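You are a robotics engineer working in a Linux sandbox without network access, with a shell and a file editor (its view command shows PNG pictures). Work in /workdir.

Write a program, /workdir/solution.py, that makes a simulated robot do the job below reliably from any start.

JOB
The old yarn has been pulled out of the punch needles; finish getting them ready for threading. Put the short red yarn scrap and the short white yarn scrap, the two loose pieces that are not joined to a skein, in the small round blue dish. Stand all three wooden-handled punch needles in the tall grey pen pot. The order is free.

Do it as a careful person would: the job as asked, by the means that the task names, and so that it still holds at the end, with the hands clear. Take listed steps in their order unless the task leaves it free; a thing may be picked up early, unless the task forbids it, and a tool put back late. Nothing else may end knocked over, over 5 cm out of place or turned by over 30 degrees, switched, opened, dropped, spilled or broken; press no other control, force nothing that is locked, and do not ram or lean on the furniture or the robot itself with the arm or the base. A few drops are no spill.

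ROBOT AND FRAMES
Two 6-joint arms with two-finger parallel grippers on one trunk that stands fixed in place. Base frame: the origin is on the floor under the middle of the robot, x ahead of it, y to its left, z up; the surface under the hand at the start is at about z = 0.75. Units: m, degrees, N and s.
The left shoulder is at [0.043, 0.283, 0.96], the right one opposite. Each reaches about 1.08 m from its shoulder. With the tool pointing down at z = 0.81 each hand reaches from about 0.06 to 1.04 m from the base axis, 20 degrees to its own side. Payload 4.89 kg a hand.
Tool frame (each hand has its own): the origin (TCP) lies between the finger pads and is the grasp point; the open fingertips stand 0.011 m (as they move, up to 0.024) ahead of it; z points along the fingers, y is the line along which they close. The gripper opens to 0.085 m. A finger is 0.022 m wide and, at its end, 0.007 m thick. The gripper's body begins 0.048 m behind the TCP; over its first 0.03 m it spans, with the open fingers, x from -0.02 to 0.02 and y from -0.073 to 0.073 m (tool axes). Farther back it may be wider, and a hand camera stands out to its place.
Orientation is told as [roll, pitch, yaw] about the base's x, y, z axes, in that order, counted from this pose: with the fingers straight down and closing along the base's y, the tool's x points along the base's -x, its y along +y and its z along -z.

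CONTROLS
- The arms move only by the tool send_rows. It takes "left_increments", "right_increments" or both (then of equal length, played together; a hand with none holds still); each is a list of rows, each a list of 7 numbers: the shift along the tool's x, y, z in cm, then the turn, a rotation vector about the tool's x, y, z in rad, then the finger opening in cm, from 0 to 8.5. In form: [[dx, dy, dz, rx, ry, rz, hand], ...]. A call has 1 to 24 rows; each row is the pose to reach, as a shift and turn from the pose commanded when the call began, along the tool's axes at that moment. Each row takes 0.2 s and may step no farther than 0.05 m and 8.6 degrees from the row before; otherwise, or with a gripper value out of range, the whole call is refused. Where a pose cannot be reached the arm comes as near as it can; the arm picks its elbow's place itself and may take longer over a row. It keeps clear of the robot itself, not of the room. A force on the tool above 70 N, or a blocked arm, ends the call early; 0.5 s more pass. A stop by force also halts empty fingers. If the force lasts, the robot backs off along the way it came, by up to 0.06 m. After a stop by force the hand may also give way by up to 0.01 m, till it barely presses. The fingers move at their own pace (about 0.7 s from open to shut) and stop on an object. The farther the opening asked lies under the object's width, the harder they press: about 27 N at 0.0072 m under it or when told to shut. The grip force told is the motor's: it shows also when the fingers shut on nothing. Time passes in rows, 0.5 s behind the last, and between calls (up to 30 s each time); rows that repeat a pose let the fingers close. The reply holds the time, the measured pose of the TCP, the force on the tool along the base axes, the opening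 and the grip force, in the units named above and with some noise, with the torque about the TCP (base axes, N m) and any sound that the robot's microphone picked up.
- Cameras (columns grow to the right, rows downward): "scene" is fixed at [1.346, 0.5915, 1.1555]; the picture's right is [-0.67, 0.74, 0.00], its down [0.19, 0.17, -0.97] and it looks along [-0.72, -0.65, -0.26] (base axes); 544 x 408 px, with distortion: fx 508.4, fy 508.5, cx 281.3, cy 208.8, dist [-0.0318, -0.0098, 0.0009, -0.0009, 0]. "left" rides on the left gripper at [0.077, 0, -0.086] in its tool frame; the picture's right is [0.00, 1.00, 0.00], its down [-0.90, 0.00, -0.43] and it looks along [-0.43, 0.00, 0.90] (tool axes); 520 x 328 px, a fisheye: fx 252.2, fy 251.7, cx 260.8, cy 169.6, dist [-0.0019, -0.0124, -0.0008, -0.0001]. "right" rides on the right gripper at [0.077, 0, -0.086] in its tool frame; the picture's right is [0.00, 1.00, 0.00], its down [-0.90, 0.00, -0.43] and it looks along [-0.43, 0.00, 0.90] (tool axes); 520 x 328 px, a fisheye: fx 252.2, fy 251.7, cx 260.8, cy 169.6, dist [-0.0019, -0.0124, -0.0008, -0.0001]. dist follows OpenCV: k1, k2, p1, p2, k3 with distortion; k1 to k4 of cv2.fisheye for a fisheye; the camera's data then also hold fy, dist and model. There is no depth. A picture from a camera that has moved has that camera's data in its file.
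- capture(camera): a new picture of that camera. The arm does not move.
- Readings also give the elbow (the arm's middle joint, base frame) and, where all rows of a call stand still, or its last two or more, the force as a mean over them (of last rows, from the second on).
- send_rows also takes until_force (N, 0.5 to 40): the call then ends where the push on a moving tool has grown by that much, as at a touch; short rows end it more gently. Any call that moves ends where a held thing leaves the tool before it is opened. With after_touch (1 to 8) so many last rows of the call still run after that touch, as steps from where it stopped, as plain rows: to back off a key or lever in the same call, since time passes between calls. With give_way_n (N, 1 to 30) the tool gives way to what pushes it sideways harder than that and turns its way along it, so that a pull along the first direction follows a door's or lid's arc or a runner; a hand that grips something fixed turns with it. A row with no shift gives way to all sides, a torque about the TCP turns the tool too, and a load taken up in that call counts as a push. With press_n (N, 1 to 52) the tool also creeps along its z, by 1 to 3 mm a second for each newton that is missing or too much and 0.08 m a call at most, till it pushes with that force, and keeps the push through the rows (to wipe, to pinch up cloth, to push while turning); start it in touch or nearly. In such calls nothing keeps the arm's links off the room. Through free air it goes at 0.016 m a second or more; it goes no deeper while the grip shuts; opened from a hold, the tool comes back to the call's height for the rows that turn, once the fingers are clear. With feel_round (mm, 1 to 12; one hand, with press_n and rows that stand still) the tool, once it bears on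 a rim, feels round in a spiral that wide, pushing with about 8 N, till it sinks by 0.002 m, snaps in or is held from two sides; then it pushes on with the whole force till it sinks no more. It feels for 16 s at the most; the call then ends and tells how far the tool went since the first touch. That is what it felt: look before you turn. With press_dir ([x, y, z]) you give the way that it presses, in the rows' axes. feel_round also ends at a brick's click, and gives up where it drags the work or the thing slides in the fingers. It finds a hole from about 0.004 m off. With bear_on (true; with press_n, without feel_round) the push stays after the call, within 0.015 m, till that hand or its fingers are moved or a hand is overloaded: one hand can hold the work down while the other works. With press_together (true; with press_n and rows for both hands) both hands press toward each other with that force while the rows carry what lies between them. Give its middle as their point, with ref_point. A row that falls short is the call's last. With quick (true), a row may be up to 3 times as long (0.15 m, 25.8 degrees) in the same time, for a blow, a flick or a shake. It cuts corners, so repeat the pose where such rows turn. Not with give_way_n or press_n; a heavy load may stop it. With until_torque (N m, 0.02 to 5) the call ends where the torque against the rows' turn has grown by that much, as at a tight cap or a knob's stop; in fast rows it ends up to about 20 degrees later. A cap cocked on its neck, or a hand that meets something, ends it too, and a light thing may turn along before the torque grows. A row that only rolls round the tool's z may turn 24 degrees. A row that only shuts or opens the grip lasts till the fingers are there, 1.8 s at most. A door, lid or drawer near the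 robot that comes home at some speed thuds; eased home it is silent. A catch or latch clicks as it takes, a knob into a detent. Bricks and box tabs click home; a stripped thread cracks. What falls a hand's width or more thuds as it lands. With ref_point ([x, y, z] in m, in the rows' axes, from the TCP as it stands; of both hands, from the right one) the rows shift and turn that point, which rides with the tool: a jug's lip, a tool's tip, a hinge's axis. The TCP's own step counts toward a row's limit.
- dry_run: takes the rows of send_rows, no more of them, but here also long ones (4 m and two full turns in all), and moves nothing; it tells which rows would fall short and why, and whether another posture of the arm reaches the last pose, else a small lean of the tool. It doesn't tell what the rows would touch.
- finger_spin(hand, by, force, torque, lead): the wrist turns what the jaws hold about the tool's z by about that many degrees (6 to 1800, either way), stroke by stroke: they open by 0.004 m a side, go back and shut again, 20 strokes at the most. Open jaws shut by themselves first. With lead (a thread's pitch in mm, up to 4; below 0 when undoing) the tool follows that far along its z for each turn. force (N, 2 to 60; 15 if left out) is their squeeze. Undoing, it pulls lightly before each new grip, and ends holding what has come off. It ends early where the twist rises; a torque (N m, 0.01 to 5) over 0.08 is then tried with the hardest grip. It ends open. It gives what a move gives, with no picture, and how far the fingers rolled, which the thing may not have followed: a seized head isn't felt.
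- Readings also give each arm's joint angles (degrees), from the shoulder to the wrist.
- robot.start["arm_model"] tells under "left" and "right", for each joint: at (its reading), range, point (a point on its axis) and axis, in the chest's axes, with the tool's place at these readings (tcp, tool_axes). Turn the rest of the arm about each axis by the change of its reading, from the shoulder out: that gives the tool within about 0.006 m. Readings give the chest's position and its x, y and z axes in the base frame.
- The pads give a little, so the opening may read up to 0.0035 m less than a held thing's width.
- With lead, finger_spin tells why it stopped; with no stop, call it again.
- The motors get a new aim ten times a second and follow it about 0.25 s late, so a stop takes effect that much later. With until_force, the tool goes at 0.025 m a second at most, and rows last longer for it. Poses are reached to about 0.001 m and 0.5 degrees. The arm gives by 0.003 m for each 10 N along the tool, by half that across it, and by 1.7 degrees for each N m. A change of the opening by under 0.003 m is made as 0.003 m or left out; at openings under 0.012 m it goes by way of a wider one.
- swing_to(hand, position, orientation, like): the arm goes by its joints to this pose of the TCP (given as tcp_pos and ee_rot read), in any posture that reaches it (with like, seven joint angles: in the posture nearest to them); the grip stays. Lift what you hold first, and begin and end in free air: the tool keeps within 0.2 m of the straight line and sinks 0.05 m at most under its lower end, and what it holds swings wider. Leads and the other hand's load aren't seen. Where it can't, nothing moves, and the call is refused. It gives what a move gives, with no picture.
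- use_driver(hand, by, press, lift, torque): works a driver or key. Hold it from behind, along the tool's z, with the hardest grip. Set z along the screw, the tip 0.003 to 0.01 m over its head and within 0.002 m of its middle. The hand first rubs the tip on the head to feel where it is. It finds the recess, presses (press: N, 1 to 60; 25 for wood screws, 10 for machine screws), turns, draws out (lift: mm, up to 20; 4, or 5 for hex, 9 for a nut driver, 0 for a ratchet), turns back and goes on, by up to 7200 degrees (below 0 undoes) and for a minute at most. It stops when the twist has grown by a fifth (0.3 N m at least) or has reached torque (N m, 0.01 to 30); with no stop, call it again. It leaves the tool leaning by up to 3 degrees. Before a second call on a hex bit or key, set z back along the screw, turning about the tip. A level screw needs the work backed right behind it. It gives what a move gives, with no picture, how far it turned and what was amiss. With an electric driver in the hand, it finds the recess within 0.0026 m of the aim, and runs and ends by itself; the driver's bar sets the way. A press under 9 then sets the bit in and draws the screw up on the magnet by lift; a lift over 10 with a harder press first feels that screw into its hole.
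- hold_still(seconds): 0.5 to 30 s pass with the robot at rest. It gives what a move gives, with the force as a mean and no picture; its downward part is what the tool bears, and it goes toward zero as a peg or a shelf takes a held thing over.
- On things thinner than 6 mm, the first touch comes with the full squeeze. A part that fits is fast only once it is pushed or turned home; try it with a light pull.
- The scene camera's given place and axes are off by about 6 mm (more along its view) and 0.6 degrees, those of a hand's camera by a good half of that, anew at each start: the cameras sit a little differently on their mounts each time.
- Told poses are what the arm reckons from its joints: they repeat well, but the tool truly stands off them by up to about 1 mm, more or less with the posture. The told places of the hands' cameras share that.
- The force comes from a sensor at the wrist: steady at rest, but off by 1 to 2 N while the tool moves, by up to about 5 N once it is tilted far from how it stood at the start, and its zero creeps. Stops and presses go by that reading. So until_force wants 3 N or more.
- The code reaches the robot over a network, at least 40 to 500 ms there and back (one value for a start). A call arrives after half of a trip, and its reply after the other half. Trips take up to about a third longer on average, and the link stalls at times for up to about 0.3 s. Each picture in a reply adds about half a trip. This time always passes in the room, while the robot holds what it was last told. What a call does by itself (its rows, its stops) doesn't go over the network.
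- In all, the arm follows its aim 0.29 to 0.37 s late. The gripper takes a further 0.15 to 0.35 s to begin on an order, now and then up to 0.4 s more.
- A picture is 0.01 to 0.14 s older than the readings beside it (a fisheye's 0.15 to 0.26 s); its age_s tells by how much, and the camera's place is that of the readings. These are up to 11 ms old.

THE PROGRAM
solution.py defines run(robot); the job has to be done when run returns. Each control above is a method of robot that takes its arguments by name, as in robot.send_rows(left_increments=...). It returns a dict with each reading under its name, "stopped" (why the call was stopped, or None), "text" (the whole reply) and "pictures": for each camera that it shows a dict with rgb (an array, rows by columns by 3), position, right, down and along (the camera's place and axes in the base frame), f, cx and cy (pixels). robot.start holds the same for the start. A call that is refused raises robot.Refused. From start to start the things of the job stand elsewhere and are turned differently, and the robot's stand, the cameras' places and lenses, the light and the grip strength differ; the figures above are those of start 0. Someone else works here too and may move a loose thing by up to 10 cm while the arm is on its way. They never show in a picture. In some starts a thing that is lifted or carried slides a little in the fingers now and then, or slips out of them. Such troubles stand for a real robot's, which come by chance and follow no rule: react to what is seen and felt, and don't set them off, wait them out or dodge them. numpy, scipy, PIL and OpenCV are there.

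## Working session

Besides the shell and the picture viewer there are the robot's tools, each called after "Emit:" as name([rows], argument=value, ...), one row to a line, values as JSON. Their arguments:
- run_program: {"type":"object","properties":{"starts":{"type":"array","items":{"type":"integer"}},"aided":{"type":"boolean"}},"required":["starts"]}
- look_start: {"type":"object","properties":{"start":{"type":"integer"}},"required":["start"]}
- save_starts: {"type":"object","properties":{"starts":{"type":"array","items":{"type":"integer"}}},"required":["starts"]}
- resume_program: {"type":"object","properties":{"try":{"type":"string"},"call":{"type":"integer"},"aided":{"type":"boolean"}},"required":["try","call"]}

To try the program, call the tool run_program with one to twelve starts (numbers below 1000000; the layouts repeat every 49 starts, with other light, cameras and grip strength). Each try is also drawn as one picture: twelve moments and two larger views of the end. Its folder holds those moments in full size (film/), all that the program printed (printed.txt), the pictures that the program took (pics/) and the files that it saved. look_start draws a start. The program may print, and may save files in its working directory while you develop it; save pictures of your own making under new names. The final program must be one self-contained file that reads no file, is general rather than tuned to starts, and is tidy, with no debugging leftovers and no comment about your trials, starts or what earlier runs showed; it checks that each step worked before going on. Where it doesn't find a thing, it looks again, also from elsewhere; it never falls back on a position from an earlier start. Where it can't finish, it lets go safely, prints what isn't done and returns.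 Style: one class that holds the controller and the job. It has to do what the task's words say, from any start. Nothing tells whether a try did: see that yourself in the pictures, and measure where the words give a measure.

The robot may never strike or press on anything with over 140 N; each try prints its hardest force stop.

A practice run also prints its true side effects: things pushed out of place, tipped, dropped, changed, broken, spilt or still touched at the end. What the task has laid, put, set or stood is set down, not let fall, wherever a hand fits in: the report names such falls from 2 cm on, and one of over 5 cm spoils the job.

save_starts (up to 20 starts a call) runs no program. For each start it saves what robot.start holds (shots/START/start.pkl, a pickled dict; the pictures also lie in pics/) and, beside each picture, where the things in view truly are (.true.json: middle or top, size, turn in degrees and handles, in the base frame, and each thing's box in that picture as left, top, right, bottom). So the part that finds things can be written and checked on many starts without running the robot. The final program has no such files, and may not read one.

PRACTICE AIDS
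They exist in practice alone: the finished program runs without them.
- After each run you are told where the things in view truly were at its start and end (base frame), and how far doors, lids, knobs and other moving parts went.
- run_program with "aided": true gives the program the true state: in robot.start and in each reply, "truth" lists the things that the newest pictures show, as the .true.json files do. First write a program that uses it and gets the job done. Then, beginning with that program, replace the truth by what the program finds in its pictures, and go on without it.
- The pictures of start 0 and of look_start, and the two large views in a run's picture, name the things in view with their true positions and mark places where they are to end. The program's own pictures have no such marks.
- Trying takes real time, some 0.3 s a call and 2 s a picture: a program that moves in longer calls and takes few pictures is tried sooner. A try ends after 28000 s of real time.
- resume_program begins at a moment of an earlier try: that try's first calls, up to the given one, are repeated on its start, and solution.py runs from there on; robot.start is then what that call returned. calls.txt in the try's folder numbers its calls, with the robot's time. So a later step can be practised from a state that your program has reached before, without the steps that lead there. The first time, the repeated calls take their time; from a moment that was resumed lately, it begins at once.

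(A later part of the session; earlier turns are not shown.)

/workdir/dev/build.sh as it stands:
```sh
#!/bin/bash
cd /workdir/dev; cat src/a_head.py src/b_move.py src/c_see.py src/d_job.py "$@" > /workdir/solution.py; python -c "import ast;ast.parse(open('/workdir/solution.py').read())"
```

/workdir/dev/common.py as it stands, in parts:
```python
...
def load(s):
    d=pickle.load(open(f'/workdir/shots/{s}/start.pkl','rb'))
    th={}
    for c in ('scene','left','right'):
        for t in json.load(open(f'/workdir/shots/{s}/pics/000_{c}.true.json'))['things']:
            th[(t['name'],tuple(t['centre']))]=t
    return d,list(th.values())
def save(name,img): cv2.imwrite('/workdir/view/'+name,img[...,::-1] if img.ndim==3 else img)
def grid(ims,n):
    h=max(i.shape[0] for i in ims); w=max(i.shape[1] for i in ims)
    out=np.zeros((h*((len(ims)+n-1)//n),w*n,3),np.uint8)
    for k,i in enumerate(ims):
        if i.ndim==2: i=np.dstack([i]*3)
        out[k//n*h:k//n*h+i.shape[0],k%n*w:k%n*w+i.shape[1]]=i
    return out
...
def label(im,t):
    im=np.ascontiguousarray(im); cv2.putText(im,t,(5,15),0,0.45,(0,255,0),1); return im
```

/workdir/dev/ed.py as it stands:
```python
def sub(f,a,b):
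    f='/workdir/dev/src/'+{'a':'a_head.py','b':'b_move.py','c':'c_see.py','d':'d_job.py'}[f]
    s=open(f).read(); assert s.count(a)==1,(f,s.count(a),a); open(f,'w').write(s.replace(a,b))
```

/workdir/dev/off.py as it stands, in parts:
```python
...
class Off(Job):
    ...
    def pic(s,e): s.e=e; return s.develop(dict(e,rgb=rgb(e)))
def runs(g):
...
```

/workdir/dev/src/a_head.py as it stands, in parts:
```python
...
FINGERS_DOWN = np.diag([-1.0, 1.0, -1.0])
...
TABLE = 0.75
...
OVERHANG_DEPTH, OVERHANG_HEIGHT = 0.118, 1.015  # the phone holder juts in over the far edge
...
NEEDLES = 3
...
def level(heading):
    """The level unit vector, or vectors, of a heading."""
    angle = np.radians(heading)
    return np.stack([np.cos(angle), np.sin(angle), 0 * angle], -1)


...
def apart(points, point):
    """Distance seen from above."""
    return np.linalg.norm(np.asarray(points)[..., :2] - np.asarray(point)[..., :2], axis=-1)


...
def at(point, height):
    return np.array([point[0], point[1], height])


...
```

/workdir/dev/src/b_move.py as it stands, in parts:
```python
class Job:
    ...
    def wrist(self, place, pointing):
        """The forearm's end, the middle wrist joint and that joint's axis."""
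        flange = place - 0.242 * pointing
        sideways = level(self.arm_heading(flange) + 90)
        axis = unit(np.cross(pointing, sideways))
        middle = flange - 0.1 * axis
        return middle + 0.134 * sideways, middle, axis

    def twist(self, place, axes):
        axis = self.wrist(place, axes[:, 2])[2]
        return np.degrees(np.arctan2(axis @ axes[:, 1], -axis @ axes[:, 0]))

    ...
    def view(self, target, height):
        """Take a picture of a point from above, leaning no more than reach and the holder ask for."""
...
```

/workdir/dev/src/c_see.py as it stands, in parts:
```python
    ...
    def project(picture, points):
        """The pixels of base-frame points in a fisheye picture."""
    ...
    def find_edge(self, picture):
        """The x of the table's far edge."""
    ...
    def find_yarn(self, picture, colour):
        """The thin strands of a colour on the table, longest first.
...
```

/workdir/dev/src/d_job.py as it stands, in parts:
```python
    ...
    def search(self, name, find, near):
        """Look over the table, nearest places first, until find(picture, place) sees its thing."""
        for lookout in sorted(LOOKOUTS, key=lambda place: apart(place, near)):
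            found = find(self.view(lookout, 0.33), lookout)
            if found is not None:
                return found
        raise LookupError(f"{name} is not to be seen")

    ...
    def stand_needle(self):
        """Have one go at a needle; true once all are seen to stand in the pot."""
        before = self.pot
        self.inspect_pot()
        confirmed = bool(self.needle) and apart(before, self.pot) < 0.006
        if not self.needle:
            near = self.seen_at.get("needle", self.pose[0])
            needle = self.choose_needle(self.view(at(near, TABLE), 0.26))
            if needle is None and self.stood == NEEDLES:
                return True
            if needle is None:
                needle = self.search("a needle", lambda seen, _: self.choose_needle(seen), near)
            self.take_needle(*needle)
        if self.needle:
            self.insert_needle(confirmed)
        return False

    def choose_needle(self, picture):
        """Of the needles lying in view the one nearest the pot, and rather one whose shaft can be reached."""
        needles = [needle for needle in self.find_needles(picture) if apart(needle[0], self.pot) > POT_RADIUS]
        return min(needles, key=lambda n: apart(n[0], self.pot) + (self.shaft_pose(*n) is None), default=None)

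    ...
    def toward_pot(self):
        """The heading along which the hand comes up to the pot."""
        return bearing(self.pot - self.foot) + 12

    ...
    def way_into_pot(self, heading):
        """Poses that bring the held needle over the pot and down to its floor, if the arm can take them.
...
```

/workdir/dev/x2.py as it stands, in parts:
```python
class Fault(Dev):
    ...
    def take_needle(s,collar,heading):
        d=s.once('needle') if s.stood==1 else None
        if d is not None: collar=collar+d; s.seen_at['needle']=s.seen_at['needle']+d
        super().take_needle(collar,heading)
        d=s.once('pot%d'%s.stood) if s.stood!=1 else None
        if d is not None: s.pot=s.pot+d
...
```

View /workdir/view/a.png

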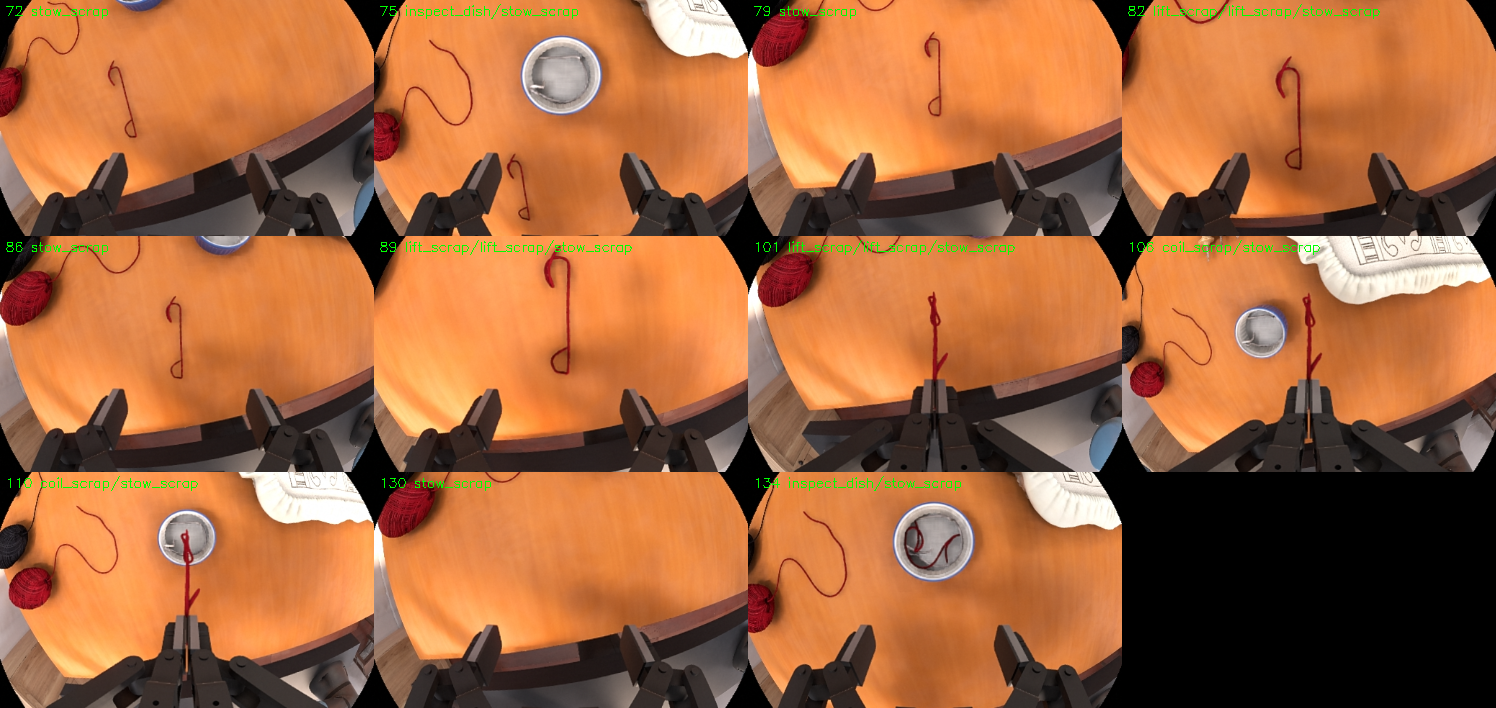

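```bash
cd /workdir/dev; python - <<'E'
from ed import *
sub('d','''            near = self.seen_at.get("needle", self.pose[0])
            needle = self.choose_needle(self.view(at(near, TABLE), 0.26))
            if needle is None and self.stood == NEEDLES:
                return True
            if needle is None:
                needle = self.search("a needle", lambda seen, _: self.choose_needle(seen), near)
            self.take_needle(*needle)
''','''            needle = self.next_needle()
            if needle is None:
                return True
            self.take_needle(*needle)
''')
sub('d','''    def choose_needle(self, picture):''','''    def next_needle(self):
        """A lying needle as seen from right above it; none if all stand in the pot."""
        near = self.seen_at.get("needle", self.pose[0])
        for _ in range(4):
            needle = self.choose_needle(self.view(at(near, TABLE), 0.26))
            if needle is None and self.stood == NEEDLES:
                return None
            collar, heading = needle or self.search("a needle", lambda seen, _: self.choose_needle(seen), near)
            looked_at, near = near, collar + level(heading) * 0.03
            self.seen_at["needle"] = near
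            if apart(near, looked_at) < 0.05:
                break
        return collar, heading

    def choose_needle(self, picture):''')
E
cat > t24.py <<'E'
from off import *
for g in('019_start392','019_start395','019_start396'):
  for r,j,es in runs(g):
    edge=j.find_edge(j.pic(es[1])); j.overhang=edge-OVERHANG_DEPTH
    j.foot=np.array(pickle.load(open('/workdir/shots/0/start.pkl','rb'))['arm_model']['left']['point'][0])+(0,0,.96)
    j.needle=[e['needle'] for e in es if e['needle']][0]; print(r,'edge',edge,'pot',es[-1]['pot'],j.foot)
    xs=np.arange(.66,edge-.02,.02); print('     ',' '.join('%3d'%round(x*100) for x in xs))
    for y in np.arange(-.1,.36,.05):
        row=[]
        for x in xs:
            j.pot=np.array([x,y,TABLE]); h=j.toward_pot(); ok=''
            for j.stood,j.gap in((0,0),(1,h+90),(2,h-90)): ok+='.' if j.way_into_pot(h) else 'X'
            row.append(ok)
        print('%5.2f'%y,' '.join(row))
E
python t24.py
```

```text
019_start392 edge 1.1110000000000002 pot [1.05 0.15 0.75] [0.06 0.42 0.96]
       66  68  70  72  74  76  78  80  82  84  86  88  90  92  94  96  98 100 102 104 106 108
-0.10 ... ... ... ... ... ... ... ... ... ... ... ... ... ... ... ... ... ... ... X.X XXX XXX
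-0.05 ... ... ... ... ... ... ... ... ... ... ... ... ... ... ... ... ... ... ... ... X.X XXX
 0.00 ... ... ... ... ... ... ... ... ... ... ... ... ... ... ... ... ... ... ... ... ... X..
 0.05 ... ... ... ... ... ... ... ... ... ... ... ... ... ... ... ... ... ... ... ... ... ...
 0.10 ... ... ... ... ... ... ... ... ... ... ... ... ... ... ... ... ... ... ... ... ... ...
 0.15 ... ... ... ... ... ... ... ... ... ... ... ... ... ... ... ... ... ... ... ... ... ...
 0.20 ... ... ... ... ... ... ... ... ... ... ... ... ... ... ... ... ... ... ... ... ... ...
 0.25 ... ... ... ... ... ... ... ... ... ... ... ... ... ... ... ... ... ... ... ... ... ...
 0.30 ... ... ... ... ... ... ... ... ... ... ... ... ... ... ... ... ... ... ... ... ... ...
 0.35 ... ... ... ... ... ... ... ... ... ... ... ... ... ... ... ... ... ... ... ... ... ...
019_start395 edge 1.0083333333333333 pot [0.96 0.05 0.75] [0.06 0.42 0.96]
       66  68  70  72  74  76  78  80  82  84  86  88  90  92  94  96  98
-0.10 ... ... ... ... ... ... ... ... ... ... ... ... ... ... ... ... ...
-0.05 ... ... ... ... ... ... ... ... ... ... ... ... ... ... ... ... ...
 0.00 ... ... ... ... ... ... ... ... ... ... ... ... ... ... ... ... ...
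 0.05 ... ... ... ... ... ... ... ... ... ... ... ... ... ... ... ... ...
 0.10 ... ... ... ... ... ... ... ... ... ... ... ... ... ... ... ... ...
 0.15 ... ... ... ... ... ... ... ... ... ... ... ... ... ... ... ... ...
 0.20 ... ... ... ... ... ... ... ... ... ... ... ... ... ... ... ... ...
 0.25 ... ... ... ... ... ... ... ... ... ... ... ... ... ... ... ... ...
 0.30 ... ... ... ... ... ... ... ... ... ... ... ... ... ... ... ... ...
 0.35 ... ... ... ... ... ... ... ... ... ... ... ... ... ... ... ... ...
019_start396 edge 1.056 pot [0.89 0.1  0.75] [0.06 0.42 0.96]
       66  68  70  72  74  76  78  80  82  84  86  88  90  92  94  96  98 100 102
-0.10 ... ... ... ... ... ... ... ... ... ... ... ... ... ... ... ... ... ... ...
-0.05 ... ... ... ... ... ... ... ... ... ... ... ... ... ... ... ... ... ... ...
 0.00 ... ... ... ... ... ... ... ... ... ... ... ... ... ... ... ... ... ... ...
 0.05 ... ... ... ... ... ... ... ... ... ... ... ... ... ... ... ... ... ... ...
 0.10 ... ... ... ... ... ... ... ... ... ... ... ... ... ... ... ... ... ... ...
 0.15 ... ... ... ... ... ... ... ... ... ... ... ... ... ... ... ... ... ... ...
 0.20 ... ... ... ... ... ... ... ... ... ... ... ... ... ... ... ... ... ... ...
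 0.25 ... ... ... ... ... ... ... ... ... ... ... ... ... ... ... ... ... ... ...
 0.30 ... ... ... ... ... ... ... ... ... ... ... ... ... ... ... ... ... ... ...
 0.35 ... ... ... ... ... ... ... ... ... ... ... ... ... ... ... ... ... ... ...
```

```bash
cd /workdir/dev; cat > x3.py <<'E'

class Fault(Dev):
    """drops: the held thing leaves the fingers part of the way through a move"""
    KINDS=('white','red','needle')
    def __init__(s,robot):
        super().__init__(robot); s.rng=np.random.default_rng(int(abs(robot.start['left_tcp_pos'][0])*1e4)); s.done=set(); s.count=None
        s.which=s.rng.integers(0,3)
    def arm(s,k,n):
        if k not in s.done and k in s.KINDS: s.done.add(k); s.count=n; s.kind=k
    def lift_scrap(s,colour,scrap):
        super().lift_scrap(colour,scrap); s.arm(colour,s.rng.integers(0,2))
    def take_needle(s,collar,heading):
        super().take_needle(collar,heading)
        if s.stood==s.which and s.needle: s.arm('needle',int(s.rng.random()<.25))
    def move(s,way=(),**k):
        if s.count==0 and way:
            s.count=None; way=list(way); n=s.rng.integers(1,len(way)+1)
            if s.kind!='needle' and len(way)==6: n=min(n,3)
            super().move(way[:n],**k); super().move(opening=.02,rest=3); super().move(opening=0,rest=3)
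            print('t',s.reading['t'],'DROP',s.kind,n,len(way),s.pose[0]); raise RuntimeError('left the tool')
        if s.count: s.count-=1
        return super().move(way,**k)
    def straighten_needle(s,c,h):
        print('t',s.reading['t'],'straighten',c,h); super().straighten_needle(c,h)
Dev=Fault
E
./build.sh wrap.py x3.py
```

```text
(no output)
```

Emit:
run_program(starts=[398,399,400,401,402,403,404,405], aided=true)

```text
start 398: the program ran to its end; ended at 436 s after 199 calls; force stops 0; side effects: none; picture: runs/020_start398/film.png
truly, at the start (base frame, m): white yarn scrap middle [0.392, -0.101, 0.753]; dish for yarn ends middle [0.545, -0.082, 0.773], turned 1.0 degrees; red yarn scrap middle [0.402, 0.016, 0.753]; punch needle middle [0.801, -0.117, 0.764], turned 171.0 degrees; pen pot middle [0.868, 0.108, 0.799], turned 73.0 degrees; punch needle middle [0.799, -0.086, 0.764], turned 168.0 degrees; punch needle middle [0.792, -0.051, 0.764], turned 170.0 degrees; yarn skein middle [0.564, 0.3, 0.79], turned 90.0 degrees; embroidery frame middle [0.795, -0.429, 0.787], turned 90.0 degrees; yarn skein middle [0.689, 0.33, 0.79], turned 90.0 degrees; red yarn middle [0.595, 0.111, 0.753]
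truly, at the end (base frame, m): white yarn scrap middle [0.545, -0.078, 0.764]; dish for yarn ends middle [0.545, -0.081, 0.773], turned 1.0 degrees; red yarn scrap middle [0.562, -0.092, 0.777]; punch needle middle [0.857, 0.094, 0.819], turned 169.0 degrees; pen pot middle [0.866, 0.111, 0.799], turned 73.0 degrees; punch needle middle [0.865, 0.131, 0.821], turned 169.0 degrees; punch needle middle [0.858, 0.114, 0.813], turned 167.0 degrees; yarn skein middle [0.564, 0.3, 0.79], turned 90.0 degrees; red yarn middle [0.595, 0.111, 0.753]; yarn skein middle [0.689, 0.33, 0.79], turned 90.0 degrees; embroidery frame middle [0.795, -0.429, 0.787], turned 90.0 degrees
truly, parts that move: phone holder's jaw slides from 0 (shut) to 20 (open) mm: -0 at the start, -0 to -0 on the way, -0 at the end
t 47.3 DROP white 2 7 [ 0.3993 -0.0956  0.99  ]
Trying again: left the tool
t 125.3 DROP red 3 6 [ 0.5165 -0.076   0.895 ]
Trying again: left the tool
MOVED white yarn scrap [0.543, -0.084, 0.763] [0.545, -0.078, 0.764] None None t 167.9 23 stow_scrap
Trying again: the red scrap no longer lies where it was seen
Trying again: the red scrap no longer lies where it was seen
Trying again: the red scrap no longer lies where it was seen
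Trying again: the red scrap no longer lies where it was seen
Trying again: the red scrap no longer lies where it was seen
Trying again: the red scrap no longer lies where it was seen
t 321.1 [('heard', 'thud')]
t 322.8 DROP needle 13 28 [ 0.735  -0.0116  0.9802]
Trying again: left the tool
MOVED punch needle [0.799, -0.086, 0.764] [0.788, 0.037, 0.764] 168.0 -122.0 t 328.1 50 inspect_pot/stand_needle
Not done: the red scrap is not in the dish

start 399: the program ran to its end; ended at 431 s after 191 calls; force stops 0; side effects: none; picture: runs/020_start399/film.png
truly, at the start (base frame, m): white yarn scrap middle [0.442, -0.051, 0.753]; dish for yarn ends middle [0.612, -0.048, 0.773], turned 68.0 degrees; red yarn scrap middle [0.452, 0.066, 0.753]; punch needle middle [0.851, -0.067, 0.764], turned 171.0 degrees; pen pot middle [1.018, 0.142, 0.799], turned 88.0 degrees; punch needle middle [0.849, -0.036, 0.764], turned 168.0 degrees; punch needle middle [0.842, -0.001, 0.764], turned 170.0 degrees; yarn skein middle [0.614, 0.35, 0.79], turned 90.0 degrees; red yarn middle [0.645, 0.161, 0.753]; yarn skein middle [0.739, 0.38, 0.79], turned 90.0 degrees; black yarn middle [0.862, 0.246, 0.754]; phone holder's jaw middle [1.019, 0.201, 1.034], slid to -0.0 (shut 0.0, open 0.02)
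truly, at the end (base frame, m): white yarn scrap middle [0.641, -0.026, 0.767]; dish for yarn ends middle [0.641, -0.033, 0.773], turned 72.0 degrees; red yarn scrap middle [0.637, -0.029, 0.762]; punch needle middle [1.014, 0.166, 0.82], turned -175.0 degrees; pen pot middle [1.017, 0.146, 0.799], turned 87.0 degrees; punch needle middle [1.009, 0.128, 0.821], turned 171.0 degrees; punch needle middle [1.009, 0.148, 0.813], turned 175.0 degrees; yarn skein middle [0.614, 0.35, 0.79], turned 90.0 degrees; red yarn middle [0.645, 0.161, 0.753]; yarn skein middle [0.739, 0.38, 0.79], turned 90.0 degrees
truly, parts that move: phone holder's jaw slides from 0 (shut) to 20 (open) mm: -0 at the start, -0 to -0 on the way, -0 at the end
t 50.9 DROP white 3 6 [ 0.582  -0.0486  0.895 ]
Trying again: left the tool
t 137.9 DROP red 3 6 [ 0.5831 -0.0408  0.895 ]
Trying again: left the tool
MOVED dish for yarn ends [0.612, -0.048, 0.773] [0.641, -0.033, 0.773] 68.0 72.0 t 170.6 22 lift_scrap/lift_scrap/stow_scrap
MOVED white yarn scrap [0.615, -0.042, 0.767] [0.642, -0.026, 0.768] None None t 170.6 22 lift_scrap/lift_scrap/stow_scrap
Trying again: the red scrap did not come up
t 311.8 [('heard', 'thud')]
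t 313.6 DROP needle 1 2 [0.866  0.1733 1.007 ]
Trying again: left the tool
Done: scraps in the dish, needles in the pen pot.

start 400: the program ran to its end; ended at 649 s after 236 calls; force stops 0; side effects: none; picture: runs/020_start400/film.png
truly, at the start (base frame, m): white yarn scrap middle [0.392, -0.001, 0.753]; dish for yarn ends middle [0.539, 0.082, 0.773], turned 104.0 degrees; red yarn scrap middle [0.402, 0.116, 0.753]; punch needle middle [0.801, -0.017, 0.764], turned 171.0 degrees; pen pot middle [0.958, 0.103, 0.799], turned 116.0 degrees; punch needle middle [0.799, 0.014, 0.764], turned 168.0 degrees; punch needle middle [0.792, 0.049, 0.764], turned 170.0 degrees; yarn skein middle [0.564, 0.4, 0.79], turned 90.0 degrees; red yarn middle [0.595, 0.211, 0.753]; yarn skein middle [0.689, 0.43, 0.79], turned 90.0 degrees
truly, at the end (base frame, m): white yarn scrap middle [0.532, 0.092, 0.783]; dish for yarn ends middle [0.539, 0.082, 0.773], turned 104.0 degrees; red yarn scrap middle [0.515, 0.091, 0.775]; punch needle middle [0.852, 0.031, 0.764], turned -96.0 degrees; pen pot middle [0.958, 0.105, 0.799], turned 116.0 degrees; punch needle middle [0.958, 0.124, 0.82], turned 172.0 degrees; punch needle middle [0.95, 0.105, 0.812], turned 176.0 degrees; red yarn middle [0.595, 0.211, 0.753]; yarn skein middle [0.564, 0.4, 0.79], turned 90.0 degrees; yarn skein middle [0.689, 0.43, 0.79], turned 90.0 degrees
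truly, parts that move: phone holder's jaw slides from 0 (shut) to 20 (open) mm: -0 at the start, -0 to -0 on the way, -0 at the end
y 0.005 m and 2.0 degrees)')]
Trying again: the hand fell short of its aim
t 467.8 [('left hand out of reach, approached as far as the arm can', 'row 21 (row 21: joint 3 at its end (1 is at the shoulder); short by 0.005 m and 3.0 degrees)')]
Trying again: the hand fell short of its aim
t 485.3 [('left hand out of reach, approached as far as the arm can', 'row 21 (row 21: joint 3 at its end (1 is at the shoulder); short by 0.005 m and 2.0 degrees)')]
Trying again: the hand fell short of its aim
t 502.4 [('left hand out of reach, approached as far as the arm can', 'row 21 (row 21: joint 3 at its end (1 is at the shoulder); short by 0.005 m and 2.0 degrees)')]
Trying again: the hand fell short of its aim
t 519.6 [('left hand out of reach, approached as far as the arm can', 'row 21 (row 21: joint 3 at its end (1 is at the shoulder); short by 0.005 m and 2.0 degrees)')]
Trying again: the hand fell short of its aim
t 537.8 [('left hand out of reach, approached as far as the arm can', 'row 21 (row 21: joint 3 at its end (1 is at the shoulder); short by 0.005 m and 2.0 degrees)')]
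Trying again: the hand fell short of its aim
t 555.4 [('left hand out of reach, approached as far as the arm can', 'row 21 (row 21: joint 3 at its end (1 is at the shoulder); short by 0.005 m and 2.0 degrees)')]
Trying again: the hand fell short of its aim
t 572.5 [('left hand out of reach, approached as far as the arm can', 'row 21 (row 21: joint 3 at its end (1 is at the shoulder); short by 0.006 m and 4.0 degrees)')]
Trying again: the hand fell short of its aim
t 590.1 [('left hand out of reach, approached as far as the arm can', 'row 21 (row 21: joint 3 at its end (1 is at the shoulder); short by 0.006 m and 4.0 degrees)')]
Trying again: the hand fell short of its aim
t 607.5 [('left hand out of reach, approached as far as the arm can', 'row 21 (row 21: joint 3 at its end (1 is at the shoulder); short by 0.006 m and 4.0 degrees)')]
Trying again: the hand fell short of its aim
t 625.1 [('left hand out of reach, approached as far as the arm can', 'row 21 (row 21: joint 3 at its end (1 is at the shoulder); short by 0.005 m and 2.0 degrees)')]
Trying again: the hand fell short of its aim
t 642.4 [('left hand out of reach, approached as far as the arm can', 'row 21 (row 21: joint 3 at its end (1 is at the shoulder); short by 0.005 m and 2.0 degrees)')]
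Trying again: the hand fell short of its aim
Not done: the red scrap is not in the dish; not all needles are seen to stand in the pen pot

start 401: the program ran to its end; ended at 380 s after 182 calls; force stops 0; side effects: scrap dish was pushed out of place; picture: runs/020_start401/film.png
truly, at the start (base frame, m): white yarn scrap middle [0.492, -0.001, 0.753]; dish for yarn ends middle [0.649, -0.009, 0.773], turned 20.0 degrees; red yarn scrap middle [0.502, 0.116, 0.753]; punch needle middle [0.901, -0.017, 0.764], turned 171.0 degrees; pen pot middle [0.961, 0.172, 0.799], turned 125.0 degrees; punch needle middle [0.899, 0.014, 0.764], turned 168.0 degrees; punch needle middle [0.892, 0.049, 0.764], turned 170.0 degrees; yarn skein middle [0.664, 0.4, 0.79], turned 90.0 degrees; red yarn middle [0.695, 0.211, 0.753]; yarn skein middle [0.789, 0.43, 0.79], turned 90.0 degrees; black yarn middle [0.912, 0.296, 0.754]; phone holder's jaw middle [1.069, 0.251, 1.034], slid to -0.0 (shut 0.0, open 0.02)
truly, at the end (base frame, m): white yarn scrap middle [0.693, -0.116, 0.757]; dish for yarn ends middle [0.692, -0.036, 0.773], turned -14.0 degrees; red yarn scrap middle [0.672, -0.015, 0.775]; punch needle middle [0.954, 0.191, 0.82], turned 179.0 degrees; pen pot middle [0.96, 0.172, 0.799], turned 121.0 degrees; punch needle middle [0.952, 0.161, 0.812], turned 164.0 degrees; punch needle middle [0.968, 0.176, 0.81], turned -8.0 degrees; red yarn middle [0.695, 0.211, 0.753]; yarn skein middle [0.664, 0.4, 0.79], turned 90.0 degrees
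truly, parts that move: phone holder's jaw slides from 0 (shut) to 20 (open) mm: -0 at the start, -0 to -0 on the way, -0 at the end
t 52.0 DROP white 3 6 [ 0.6207 -0.0073  0.895 ]
Trying again: left the tool
Giving up: the dish is not to be seen
t 162.4 DROP red 3 6 [ 0.6639 -0.0297  0.895 ]
Trying again: left the tool
Trying again: the red scrap no longer lies where it was seen
Trying again: the red scrap no longer lies where it was seen
Trying again: the red scrap no longer lies where it was seen
Trying again: the red scrap no longer lies where it was seen
Trying again: the red scrap no longer lies where it was seen
Trying again: the red scrap no longer lies where it was seen
Trying again: the red scrap no longer lies where it was seen
t 262.4 DROP needle 2 2 [0.8712 0.1805 0.9935]
Trying again: left the tool
t 298.9 refit [ 2.2222 -1.3333 -6.7778  0.7244  0.3169]
t 348.5 refit [ 2.6667 -0.6667 -3.3333  0.6675  0.3715]
Not done: the white scrap is not in the dish; the red scrap is not in the dish

start 402: the program ran to its end; ended at 523 s after 207 calls; force stops 0; side effects: none; picture: runs/020_start402/film.png
truly, at the start (base frame, m): white yarn scrap middle [0.392, -0.001, 0.753]; dish for yarn ends middle [0.556, 0.073, 0.773], turned -128.0 degrees; red yarn scrap middle [0.402, 0.116, 0.753]; punch needle middle [0.801, -0.017, 0.764], turned 171.0 degrees; pen pot middle [0.827, 0.16, 0.799], turned -57.0 degrees; punch needle middle [0.799, 0.014, 0.764], turned 168.0 degrees; punch needle middle [0.792, 0.049, 0.764], turned 170.0 degrees; yarn skein middle [0.689, 0.43, 0.79], turned 90.0 degrees; yarn skein middle [0.564, 0.4, 0.79], turned 90.0 degrees; phone holder's jaw middle [0.969, 0.251, 1.034], slid to -0.0 (shut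 0.0, open 0.02); black yarn middle [0.812, 0.296, 0.754]; marker pen middle [0.87, 0.365, 0.759], turned 168.0 degrees; black yarn snippet middle [0.83, 0.479, 0.751]; red yarn middle [0.595, 0.211, 0.753]; yellow yarn snippet middle [0.961, 0.401, 0.751]
truly, at the end (base frame, m): white yarn scrap middle [0.553, 0.075, 0.763]; dish for yarn ends middle [0.556, 0.073, 0.773], turned -128.0 degrees; red yarn scrap middle [0.569, 0.078, 0.764]; punch needle middle [0.824, 0.182, 0.818], turned 170.0 degrees; pen pot middle [0.825, 0.162, 0.799], turned -57.0 degrees; punch needle middle [0.82, 0.144, 0.82], turned -167.0 degrees; punch needle middle [0.818, 0.163, 0.813], turned 178.0 degrees; red yarn middle [0.595, 0.211, 0.753]; yarn skein middle [0.564, 0.4, 0.79], turned 90.0 degrees; yarn skein middle [0.689, 0.43, 0.79], turned 90.0 degrees
truly, parts that move: phone holder's jaw slides from 0 (shut) to 20 (open) mm: -0 at the start, -0 to -0 on the way, -0 at the end
t 59.4 DROP white 1 6 [0.5178 0.0698 0.99  ]
Trying again: left the tool
t 141.6 DROP red 4 7 [0.466  0.0958 0.99  ]
Trying again: left the tool
t 241.6 refit [ 4.8889 -0.4444  4.7778  0.5739  0.1611]
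Trying again: the needle cannot be stood in the pot as it is held
t 384.1 [('heard', 'thud, thud')]
t 386.3 DROP needle 1 2 [0.6774 0.2001 1.007 ]
Trying again: left the tool
t 411.3 straighten [0.5878 0.2121 0.7648] 353.1111111111111
MOVED punch needle [0.616, 0.206, 0.764] [0.469, -0.086, 0.764] 173.0 161.0 t 458.3 52 inspect_pot/stand_needle
t 488.2 refit [-0.4444 -0.6667 -3.      0.6413  0.2872]
Done: scraps in the dish, needles in the pen pot.

start 403: the program ran to its end; ended at 582 s after 231 calls; force stops 0; side effects: none; picture: runs/020_start403/film.png
truly, at the start (base frame, m): white yarn scrap middle [0.492, -0.051, 0.753]; dish for yarn ends middle [0.713, -0.047, 0.773], turned 46.0 degrees; red yarn scrap middle [0.502, 0.066, 0.753]; punch needle middle [0.901, -0.067, 0.764], turned 171.0 degrees; pen pot middle [1.034, 0.083, 0.799], turned 135.0 degrees; punch needle middle [0.899, -0.036, 0.764], turned 168.0 degrees; punch needle middle [0.892, -0.001, 0.764], turned 170.0 degrees; yarn skein middle [0.664, 0.35, 0.79], turned 90.0 degrees; yarn skein middle [0.789, 0.38, 0.79], turned 90.0 degrees; red yarn middle [0.695, 0.161, 0.753]; embroidery frame middle [0.895, -0.38, 0.787], turned 90.0 degrees
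truly, at the end (base frame, m): white yarn scrap middle [0.674, -0.045, 0.771]; dish for yarn ends middle [0.713, -0.047, 0.773], turned 46.0 degrees; red yarn scrap middle [0.717, -0.038, 0.768]; punch needle middle [1.026, 0.065, 0.818], turned 178.0 degrees; pen pot middle [1.032, 0.083, 0.799], turned 135.0 degrees; punch needle middle [1.031, 0.103, 0.821], turned 169.0 degrees; punch needle middle [1.025, 0.085, 0.813], turned 173.0 degrees; yarn skein middle [0.664, 0.35, 0.79], turned 90.0 degrees; red yarn middle [0.695, 0.161, 0.753]
truly, parts that move: phone holder's jaw slides from 0 (shut) to 20 (open) mm: -0 at the start, -0 to -0 on the way, -0 at the end
t 51.9 DROP white 2 6 [ 0.6737 -0.0487  0.92  ]
Trying again: left the tool
Trying again: the white scrap no longer lies where it was seen
Trying again: the white scrap no longer lies where it was seen
Trying again: the white scrap no longer lies where it was seen
Trying again: the white scrap no longer lies where it was seen
Trying again: the white scrap no longer lies where it was seen
Trying again: the white scrap no longer lies where it was seen
Trying again: the white scrap no longer lies where it was seen
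t 286.3 DROP red 1 10 [0.4874 0.0682 0.99  ]
Trying again: left the tool
MOVED white yarn scrap [0.672, -0.051, 0.772] [0.674, -0.045, 0.771] None None t 337.4 36 stow_scrap
t 463.7 [('heard', 'thud')]
t 465.4 DROP needle 26 28 [0.9017 0.0261 1.0126]
Trying again: left the tool
MOVED punch needle [0.901, -0.067, 0.764] [0.966, -0.034, 0.764] 171.0 -24.0 t 473.8 53 inspect_pot/stand_needle
t 479.5 straighten [ 0.9924 -0.0457  0.7648] 155.77777777777777
MOVED punch needle [0.966, -0.034, 0.764] [0.48, -0.176, 0.764] -24.0 160.0 t 521.4 58 inspect_pot/stand_needle
Not done: the white scrap is not in the dish

start 404: the program ran to its end; ended at 397 s after 171 calls; force stops 0; side effects: none; picture: runs/020_start404/film.png
truly, at the start (base frame, m): white yarn scrap middle [0.442, -0.051, 0.753]; dish for yarn ends middle [0.701, -0.011, 0.773], turned -92.0 degrees; red yarn scrap middle [0.452, 0.066, 0.753]; punch needle middle [0.851, -0.067, 0.764], turned 171.0 degrees; pen pot middle [0.968, 0.15, 0.799], turned 66.0 degrees; punch needle middle [0.849, -0.036, 0.764], turned 168.0 degrees; punch needle middle [0.842, -0.001, 0.764], turned 170.0 degrees; yarn skein middle [0.614, 0.35, 0.79], turned 90.0 degrees; red yarn middle [0.645, 0.161, 0.753]; yarn skein middle [0.739, 0.38, 0.79], turned 90.0 degrees
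truly, at the end (base frame, m): white yarn scrap middle [0.698, -0.01, 0.763]; dish for yarn ends middle [0.701, -0.011, 0.773], turned -92.0 degrees; red yarn scrap middle [0.698, -0.012, 0.767]; punch needle middle [0.961, 0.133, 0.819], turned 178.0 degrees; pen pot middle [0.967, 0.152, 0.799], turned 65.0 degrees; punch needle middle [0.96, 0.152, 0.808], turned -175.0 degrees; punch needle middle [0.962, 0.171, 0.821], turned -171.0 degrees; yarn skein middle [0.614, 0.35, 0.79], turned 90.0 degrees; red yarn middle [0.645, 0.161, 0.753]; yarn skein middle [0.739, 0.38, 0.79], turned 90.0 degrees
truly, parts that move: phone holder's jaw slides from 0 (shut) to 20 (open) mm: -0 at the start, -0 to -0 on the way, -0 at the end
t 54.9 DROP white 3 6 [ 0.6743 -0.0142  0.895 ]
Trying again: left the tool
t 133.9 DROP red 9 10 [ 0.6631 -0.005   0.99  ]
Trying again: left the tool
t 217.3 [('heard', 'thud, thud')]
t 219.3 DROP needle 1 2 [0.8159 0.1636 1.0059]
Trying again: left the tool
Done: scraps in the dish, needles in the pen pot.

start 405: the program ran to its end; ended at 310 s after 146 calls; force stops 0; side effects: none; picture: runs/020_start405/film.png
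truly, at the start (base frame, m): white yarn scrap middle [0.442, -0.101, 0.753]; dish for yarn ends middle [0.597, -0.077, 0.773], turned -87.0 degrees; red yarn scrap middle [0.452, 0.016, 0.753]; punch needle middle [0.851, -0.117, 0.764], turned 171.0 degrees; pen pot middle [0.965, 0.059, 0.799], turned -55.0 degrees; punch needle middle [0.849, -0.086, 0.764], turned 168.0 degrees; punch needle middle [0.842, -0.051, 0.764], turned 170.0 degrees; yarn skein middle [0.614, 0.3, 0.79], turned 90.0 degrees; red yarn middle [0.645, 0.111, 0.753]; yarn skein middle [0.739, 0.33, 0.79], turned 90.0 degrees
truly, at the end (base frame, m): white yarn scrap middle [0.595, -0.075, 0.764]; dish for yarn ends middle [0.597, -0.077, 0.773], turned -87.0 degrees; red yarn scrap middle [0.606, -0.067, 0.77]; punch needle middle [0.96, 0.079, 0.819], turned 170.0 degrees; pen pot middle [0.963, 0.06, 0.799], turned -59.0 degrees; punch needle middle [0.954, 0.049, 0.813], turned 159.0 degrees; punch needle middle [0.971, 0.063, 0.81], turned -5.0 degrees; yarn skein middle [0.614, 0.3, 0.79], turned 90.0 degrees; red yarn middle [0.645, 0.111, 0.753]; yarn skein middle [0.739, 0.33, 0.79], turned 90.0 degrees
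truly, parts that move: phone holder's jaw slides from 0 (shut) to 20 (open) mm: -0 at the start, -0 to -0 on the way, -0 at the end
t 47.4 DROP white 7 7 [ 0.5577 -0.0776  0.99  ]
Trying again: left the tool
t 120.3 DROP red 3 6 [ 0.5683 -0.0706  0.895 ]
Trying again: left the tool
t 199.9 DROP needle 2 2 [0.881  0.0741 0.9947]
Trying again: left the tool
Done: scraps in the dish, needles in the pen pot.
```

```bash
cd /workdir/dev; cat > t25.py <<'E'
from off import *
ims=[]
for g,t,col in(('020_start398',126,'red'),('020_start399',138,'red'),('020_start400',100,'red'),('020_start401',52,'white'),('020_start401',163,'red'),('020_start403',52,'white')):
    for r,j,es in runs(g):
        k=[i for i,e in enumerate(es) if e['t']>t and e['tag'].startswith('inspect_dish') and es[i+1]['tag'].startswith('lift')][0]
        for e in es[k:k+2]:
            p=j.pic(e); im=p['rgb'].copy(); j.dish=es[k+1]['dish']
            for L,pts,_ in j.find_yarn(p,col):
                for u,v in j.project(p,pts[::7]): cv2.circle(im,(int(u),int(v)),0,(0,255,0),1)
            u,v=j.project(p,at(j.dish,.77)); u=int(np.clip(u,125,395)); v=int(np.clip(v,115,213))
            ims.append(label(cv2.resize(im[v-115:v+115,u-125:u+125],None,fx=1.5,fy=1.5),r[9:]+' %.0f '%e['t']+e['tag']))
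save('a.png',grid(ims,4))
E
python t25.py; head -20 /workdir/runs/020_start400/printed.txt
```

```text
t 59.0 DROP white 3 6 [0.5113 0.0795 0.895 ]
Trying again: left the tool
t 147.1 DROP red 3 6 [0.5112 0.0876 0.895 ]
Trying again: left the tool
Trying again: the red scrap no longer lies where it was seen
Trying again: the red scrap no longer lies where it was seen
Trying again: the red scrap no longer lies where it was seen
Trying again: the red scrap no longer lies where it was seen
Trying again: the red scrap no longer lies where it was seen
Trying again: the red scrap no longer lies where it was seen
Trying again: the red scrap no longer lies where it was seen
t 376.2 [('heard', 'thud')]
t 378.6 DROP needle 16 28 [0.7888 0.0283 0.9563]
Trying again: left the tool
MOVED punch needle [0.801, -0.017, 0.764] [0.852, 0.031, 0.764] 171.0 -96.0 t 384.7 55 inspect_pot/stand_needle
t 398.7 [('left hand out of reach, approached as far as the arm can', 'row 21 (row 21: joint 3 at its end (1 is at the shoulder); short by 0.004 m and 2.0 degrees)')]
Trying again: the hand fell short of its aim
t 415.2 [('left hand out of reach, approached as far as the arm can', 'row 21 (row 21: joint 3 at its end (1 is at the shoulder); short by 0.004 m and 2.0 degrees)')]
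Trying again: the hand fell short of its aim
t 432.6 [('left hand out of reach, approached as far as the arm can', 'row 21 (row 21: joint 3 at its end (1 is at the shoulder); short by 0.005 m and 2.0 degrees)')]
```

View /workdir/view/a.png

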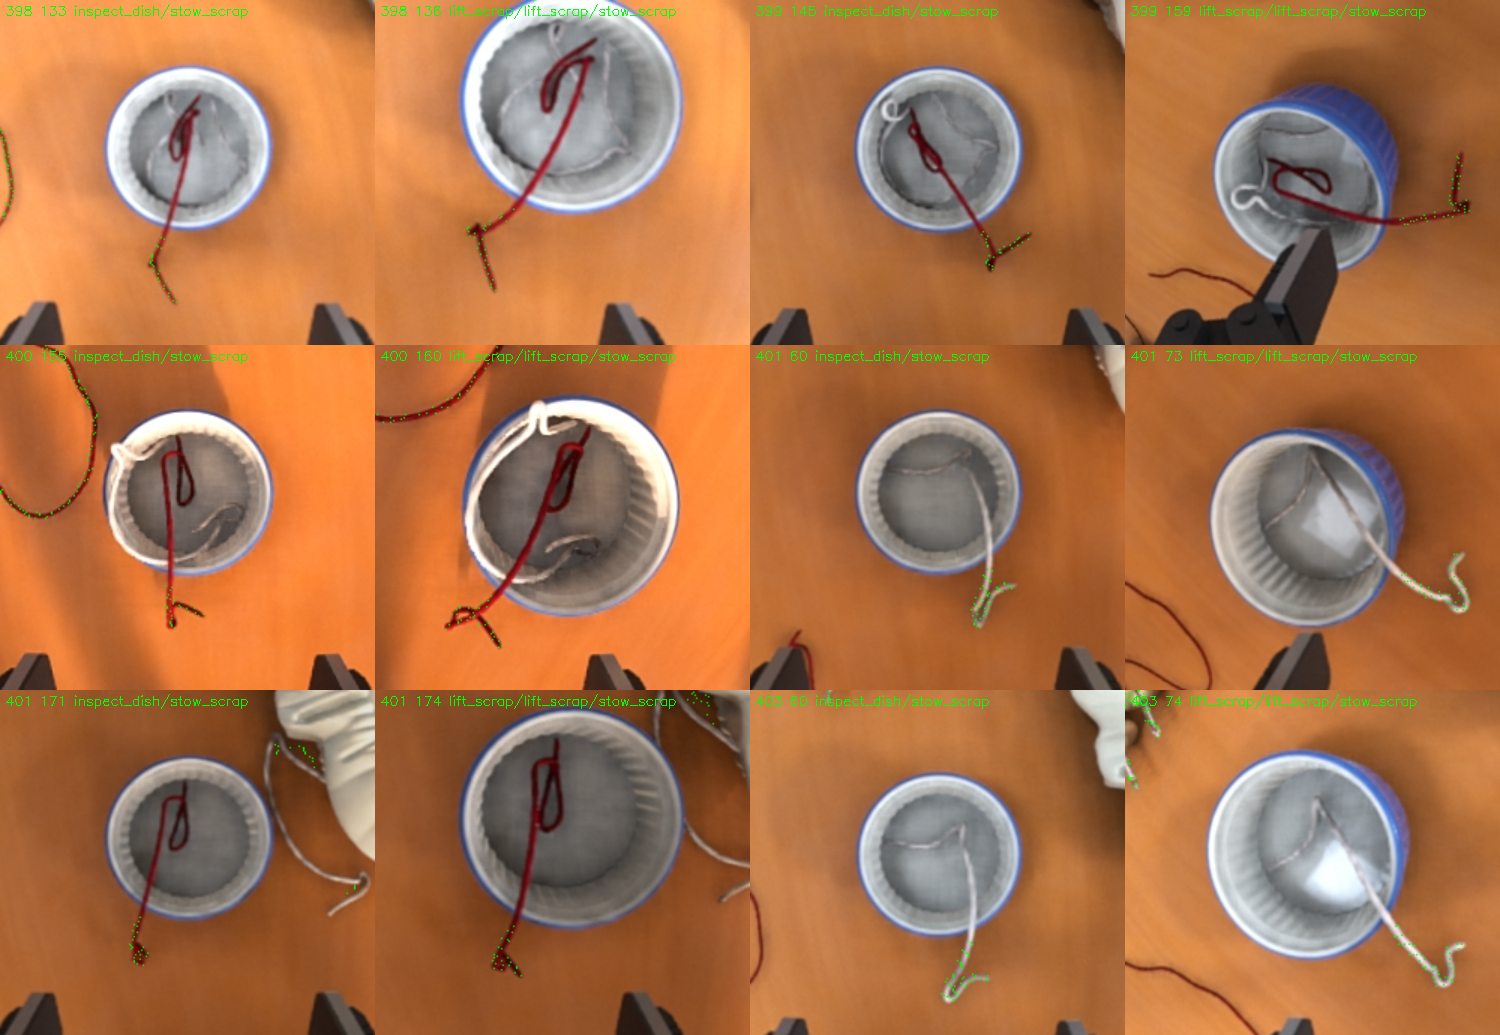

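```bash
cd /workdir/dev; cat > t26.py <<'E'
from off import *
j=Off()
L=pickle.load(open('/workdir/runs/020_start400/log.pkl','rb'))
for f,r in L:
    if 380<r['t']<420:
        P=np.array(r['left_tcp_pos']); R=Rotation.from_euler('xyz',r['left_ee_rot'],degrees=True).as_matrix()@FINGERS_DOWN
        print(f,r['t'],P*1000,r['left_ee_rot'],r['left_joint angles'],np.linalg.norm(j.wrist(P,R[:,2])[0]-j.foot),j.twist(P,R))
print(pickle.load(open('/workdir/shots/0/start.pkl','rb'))['arm_model']['left']['range'])
E
python t26.py
```

```text
move 384.7 [841.6  93.1 932.5] [0.1, 45.1, -173.1] [18.6, 44.3, 0.0, 81.1, 167.6, 107.7, -161.4] 0.6207423761760555 161.40633454779046
move 388.6 [742.8 -12.1 910.9] [-0.2, 10.1, 176.5] [23.9, 43.6, 0.0, 66.6, 119.6, 93.7, -159.9] 0.6833856067812623 159.886076698493
move 392.0 [783.1  34.  905.8] [-0.1, 15.0, -179.2] [20.3, 44.0, 0.0, 68.6, 126.5, 95.4, -159.6] 0.6749343457635252 159.5480173665281
move 398.7 [840.1 -37.4 895.9] [20.6, 33.1, -85.8] [31.4, 80.2, 0.0, 1.8, 81.1, 128.3, -60.2] 0.8169290009083269 60.2803305461221
move 404.6 [841.   92.3 932.5] [0.3, 44.9, -172.8] [18.7, 44.3, 0.0, 81.1, 167.4, 107.7, -161.0] 0.6209846290043126 161.0845204986826
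move 408.3 [781.5  33.3 907. ] [-0.1, 15.0, -178.9] [20.4, 43.7, 0.0, 68.8, 126.5, 95.6, -159.2] 0.6743693659669665 159.14303942983727
move 415.2 [839.2 -38.  896.3] [20.4, 32.8, -85.7] [31.4, 79.6, 0.0, 2.8, 81.5, 128.0, -60.1] 0.8171038253912022 60.03478610293428
[[-170.0, 170.0], [-95.0, 112.0], [0.0, 0.0], [2.0, 164.0], [-66.0, 273.0], [-170.0, 170.0], [-175.0, 175.0]]
```

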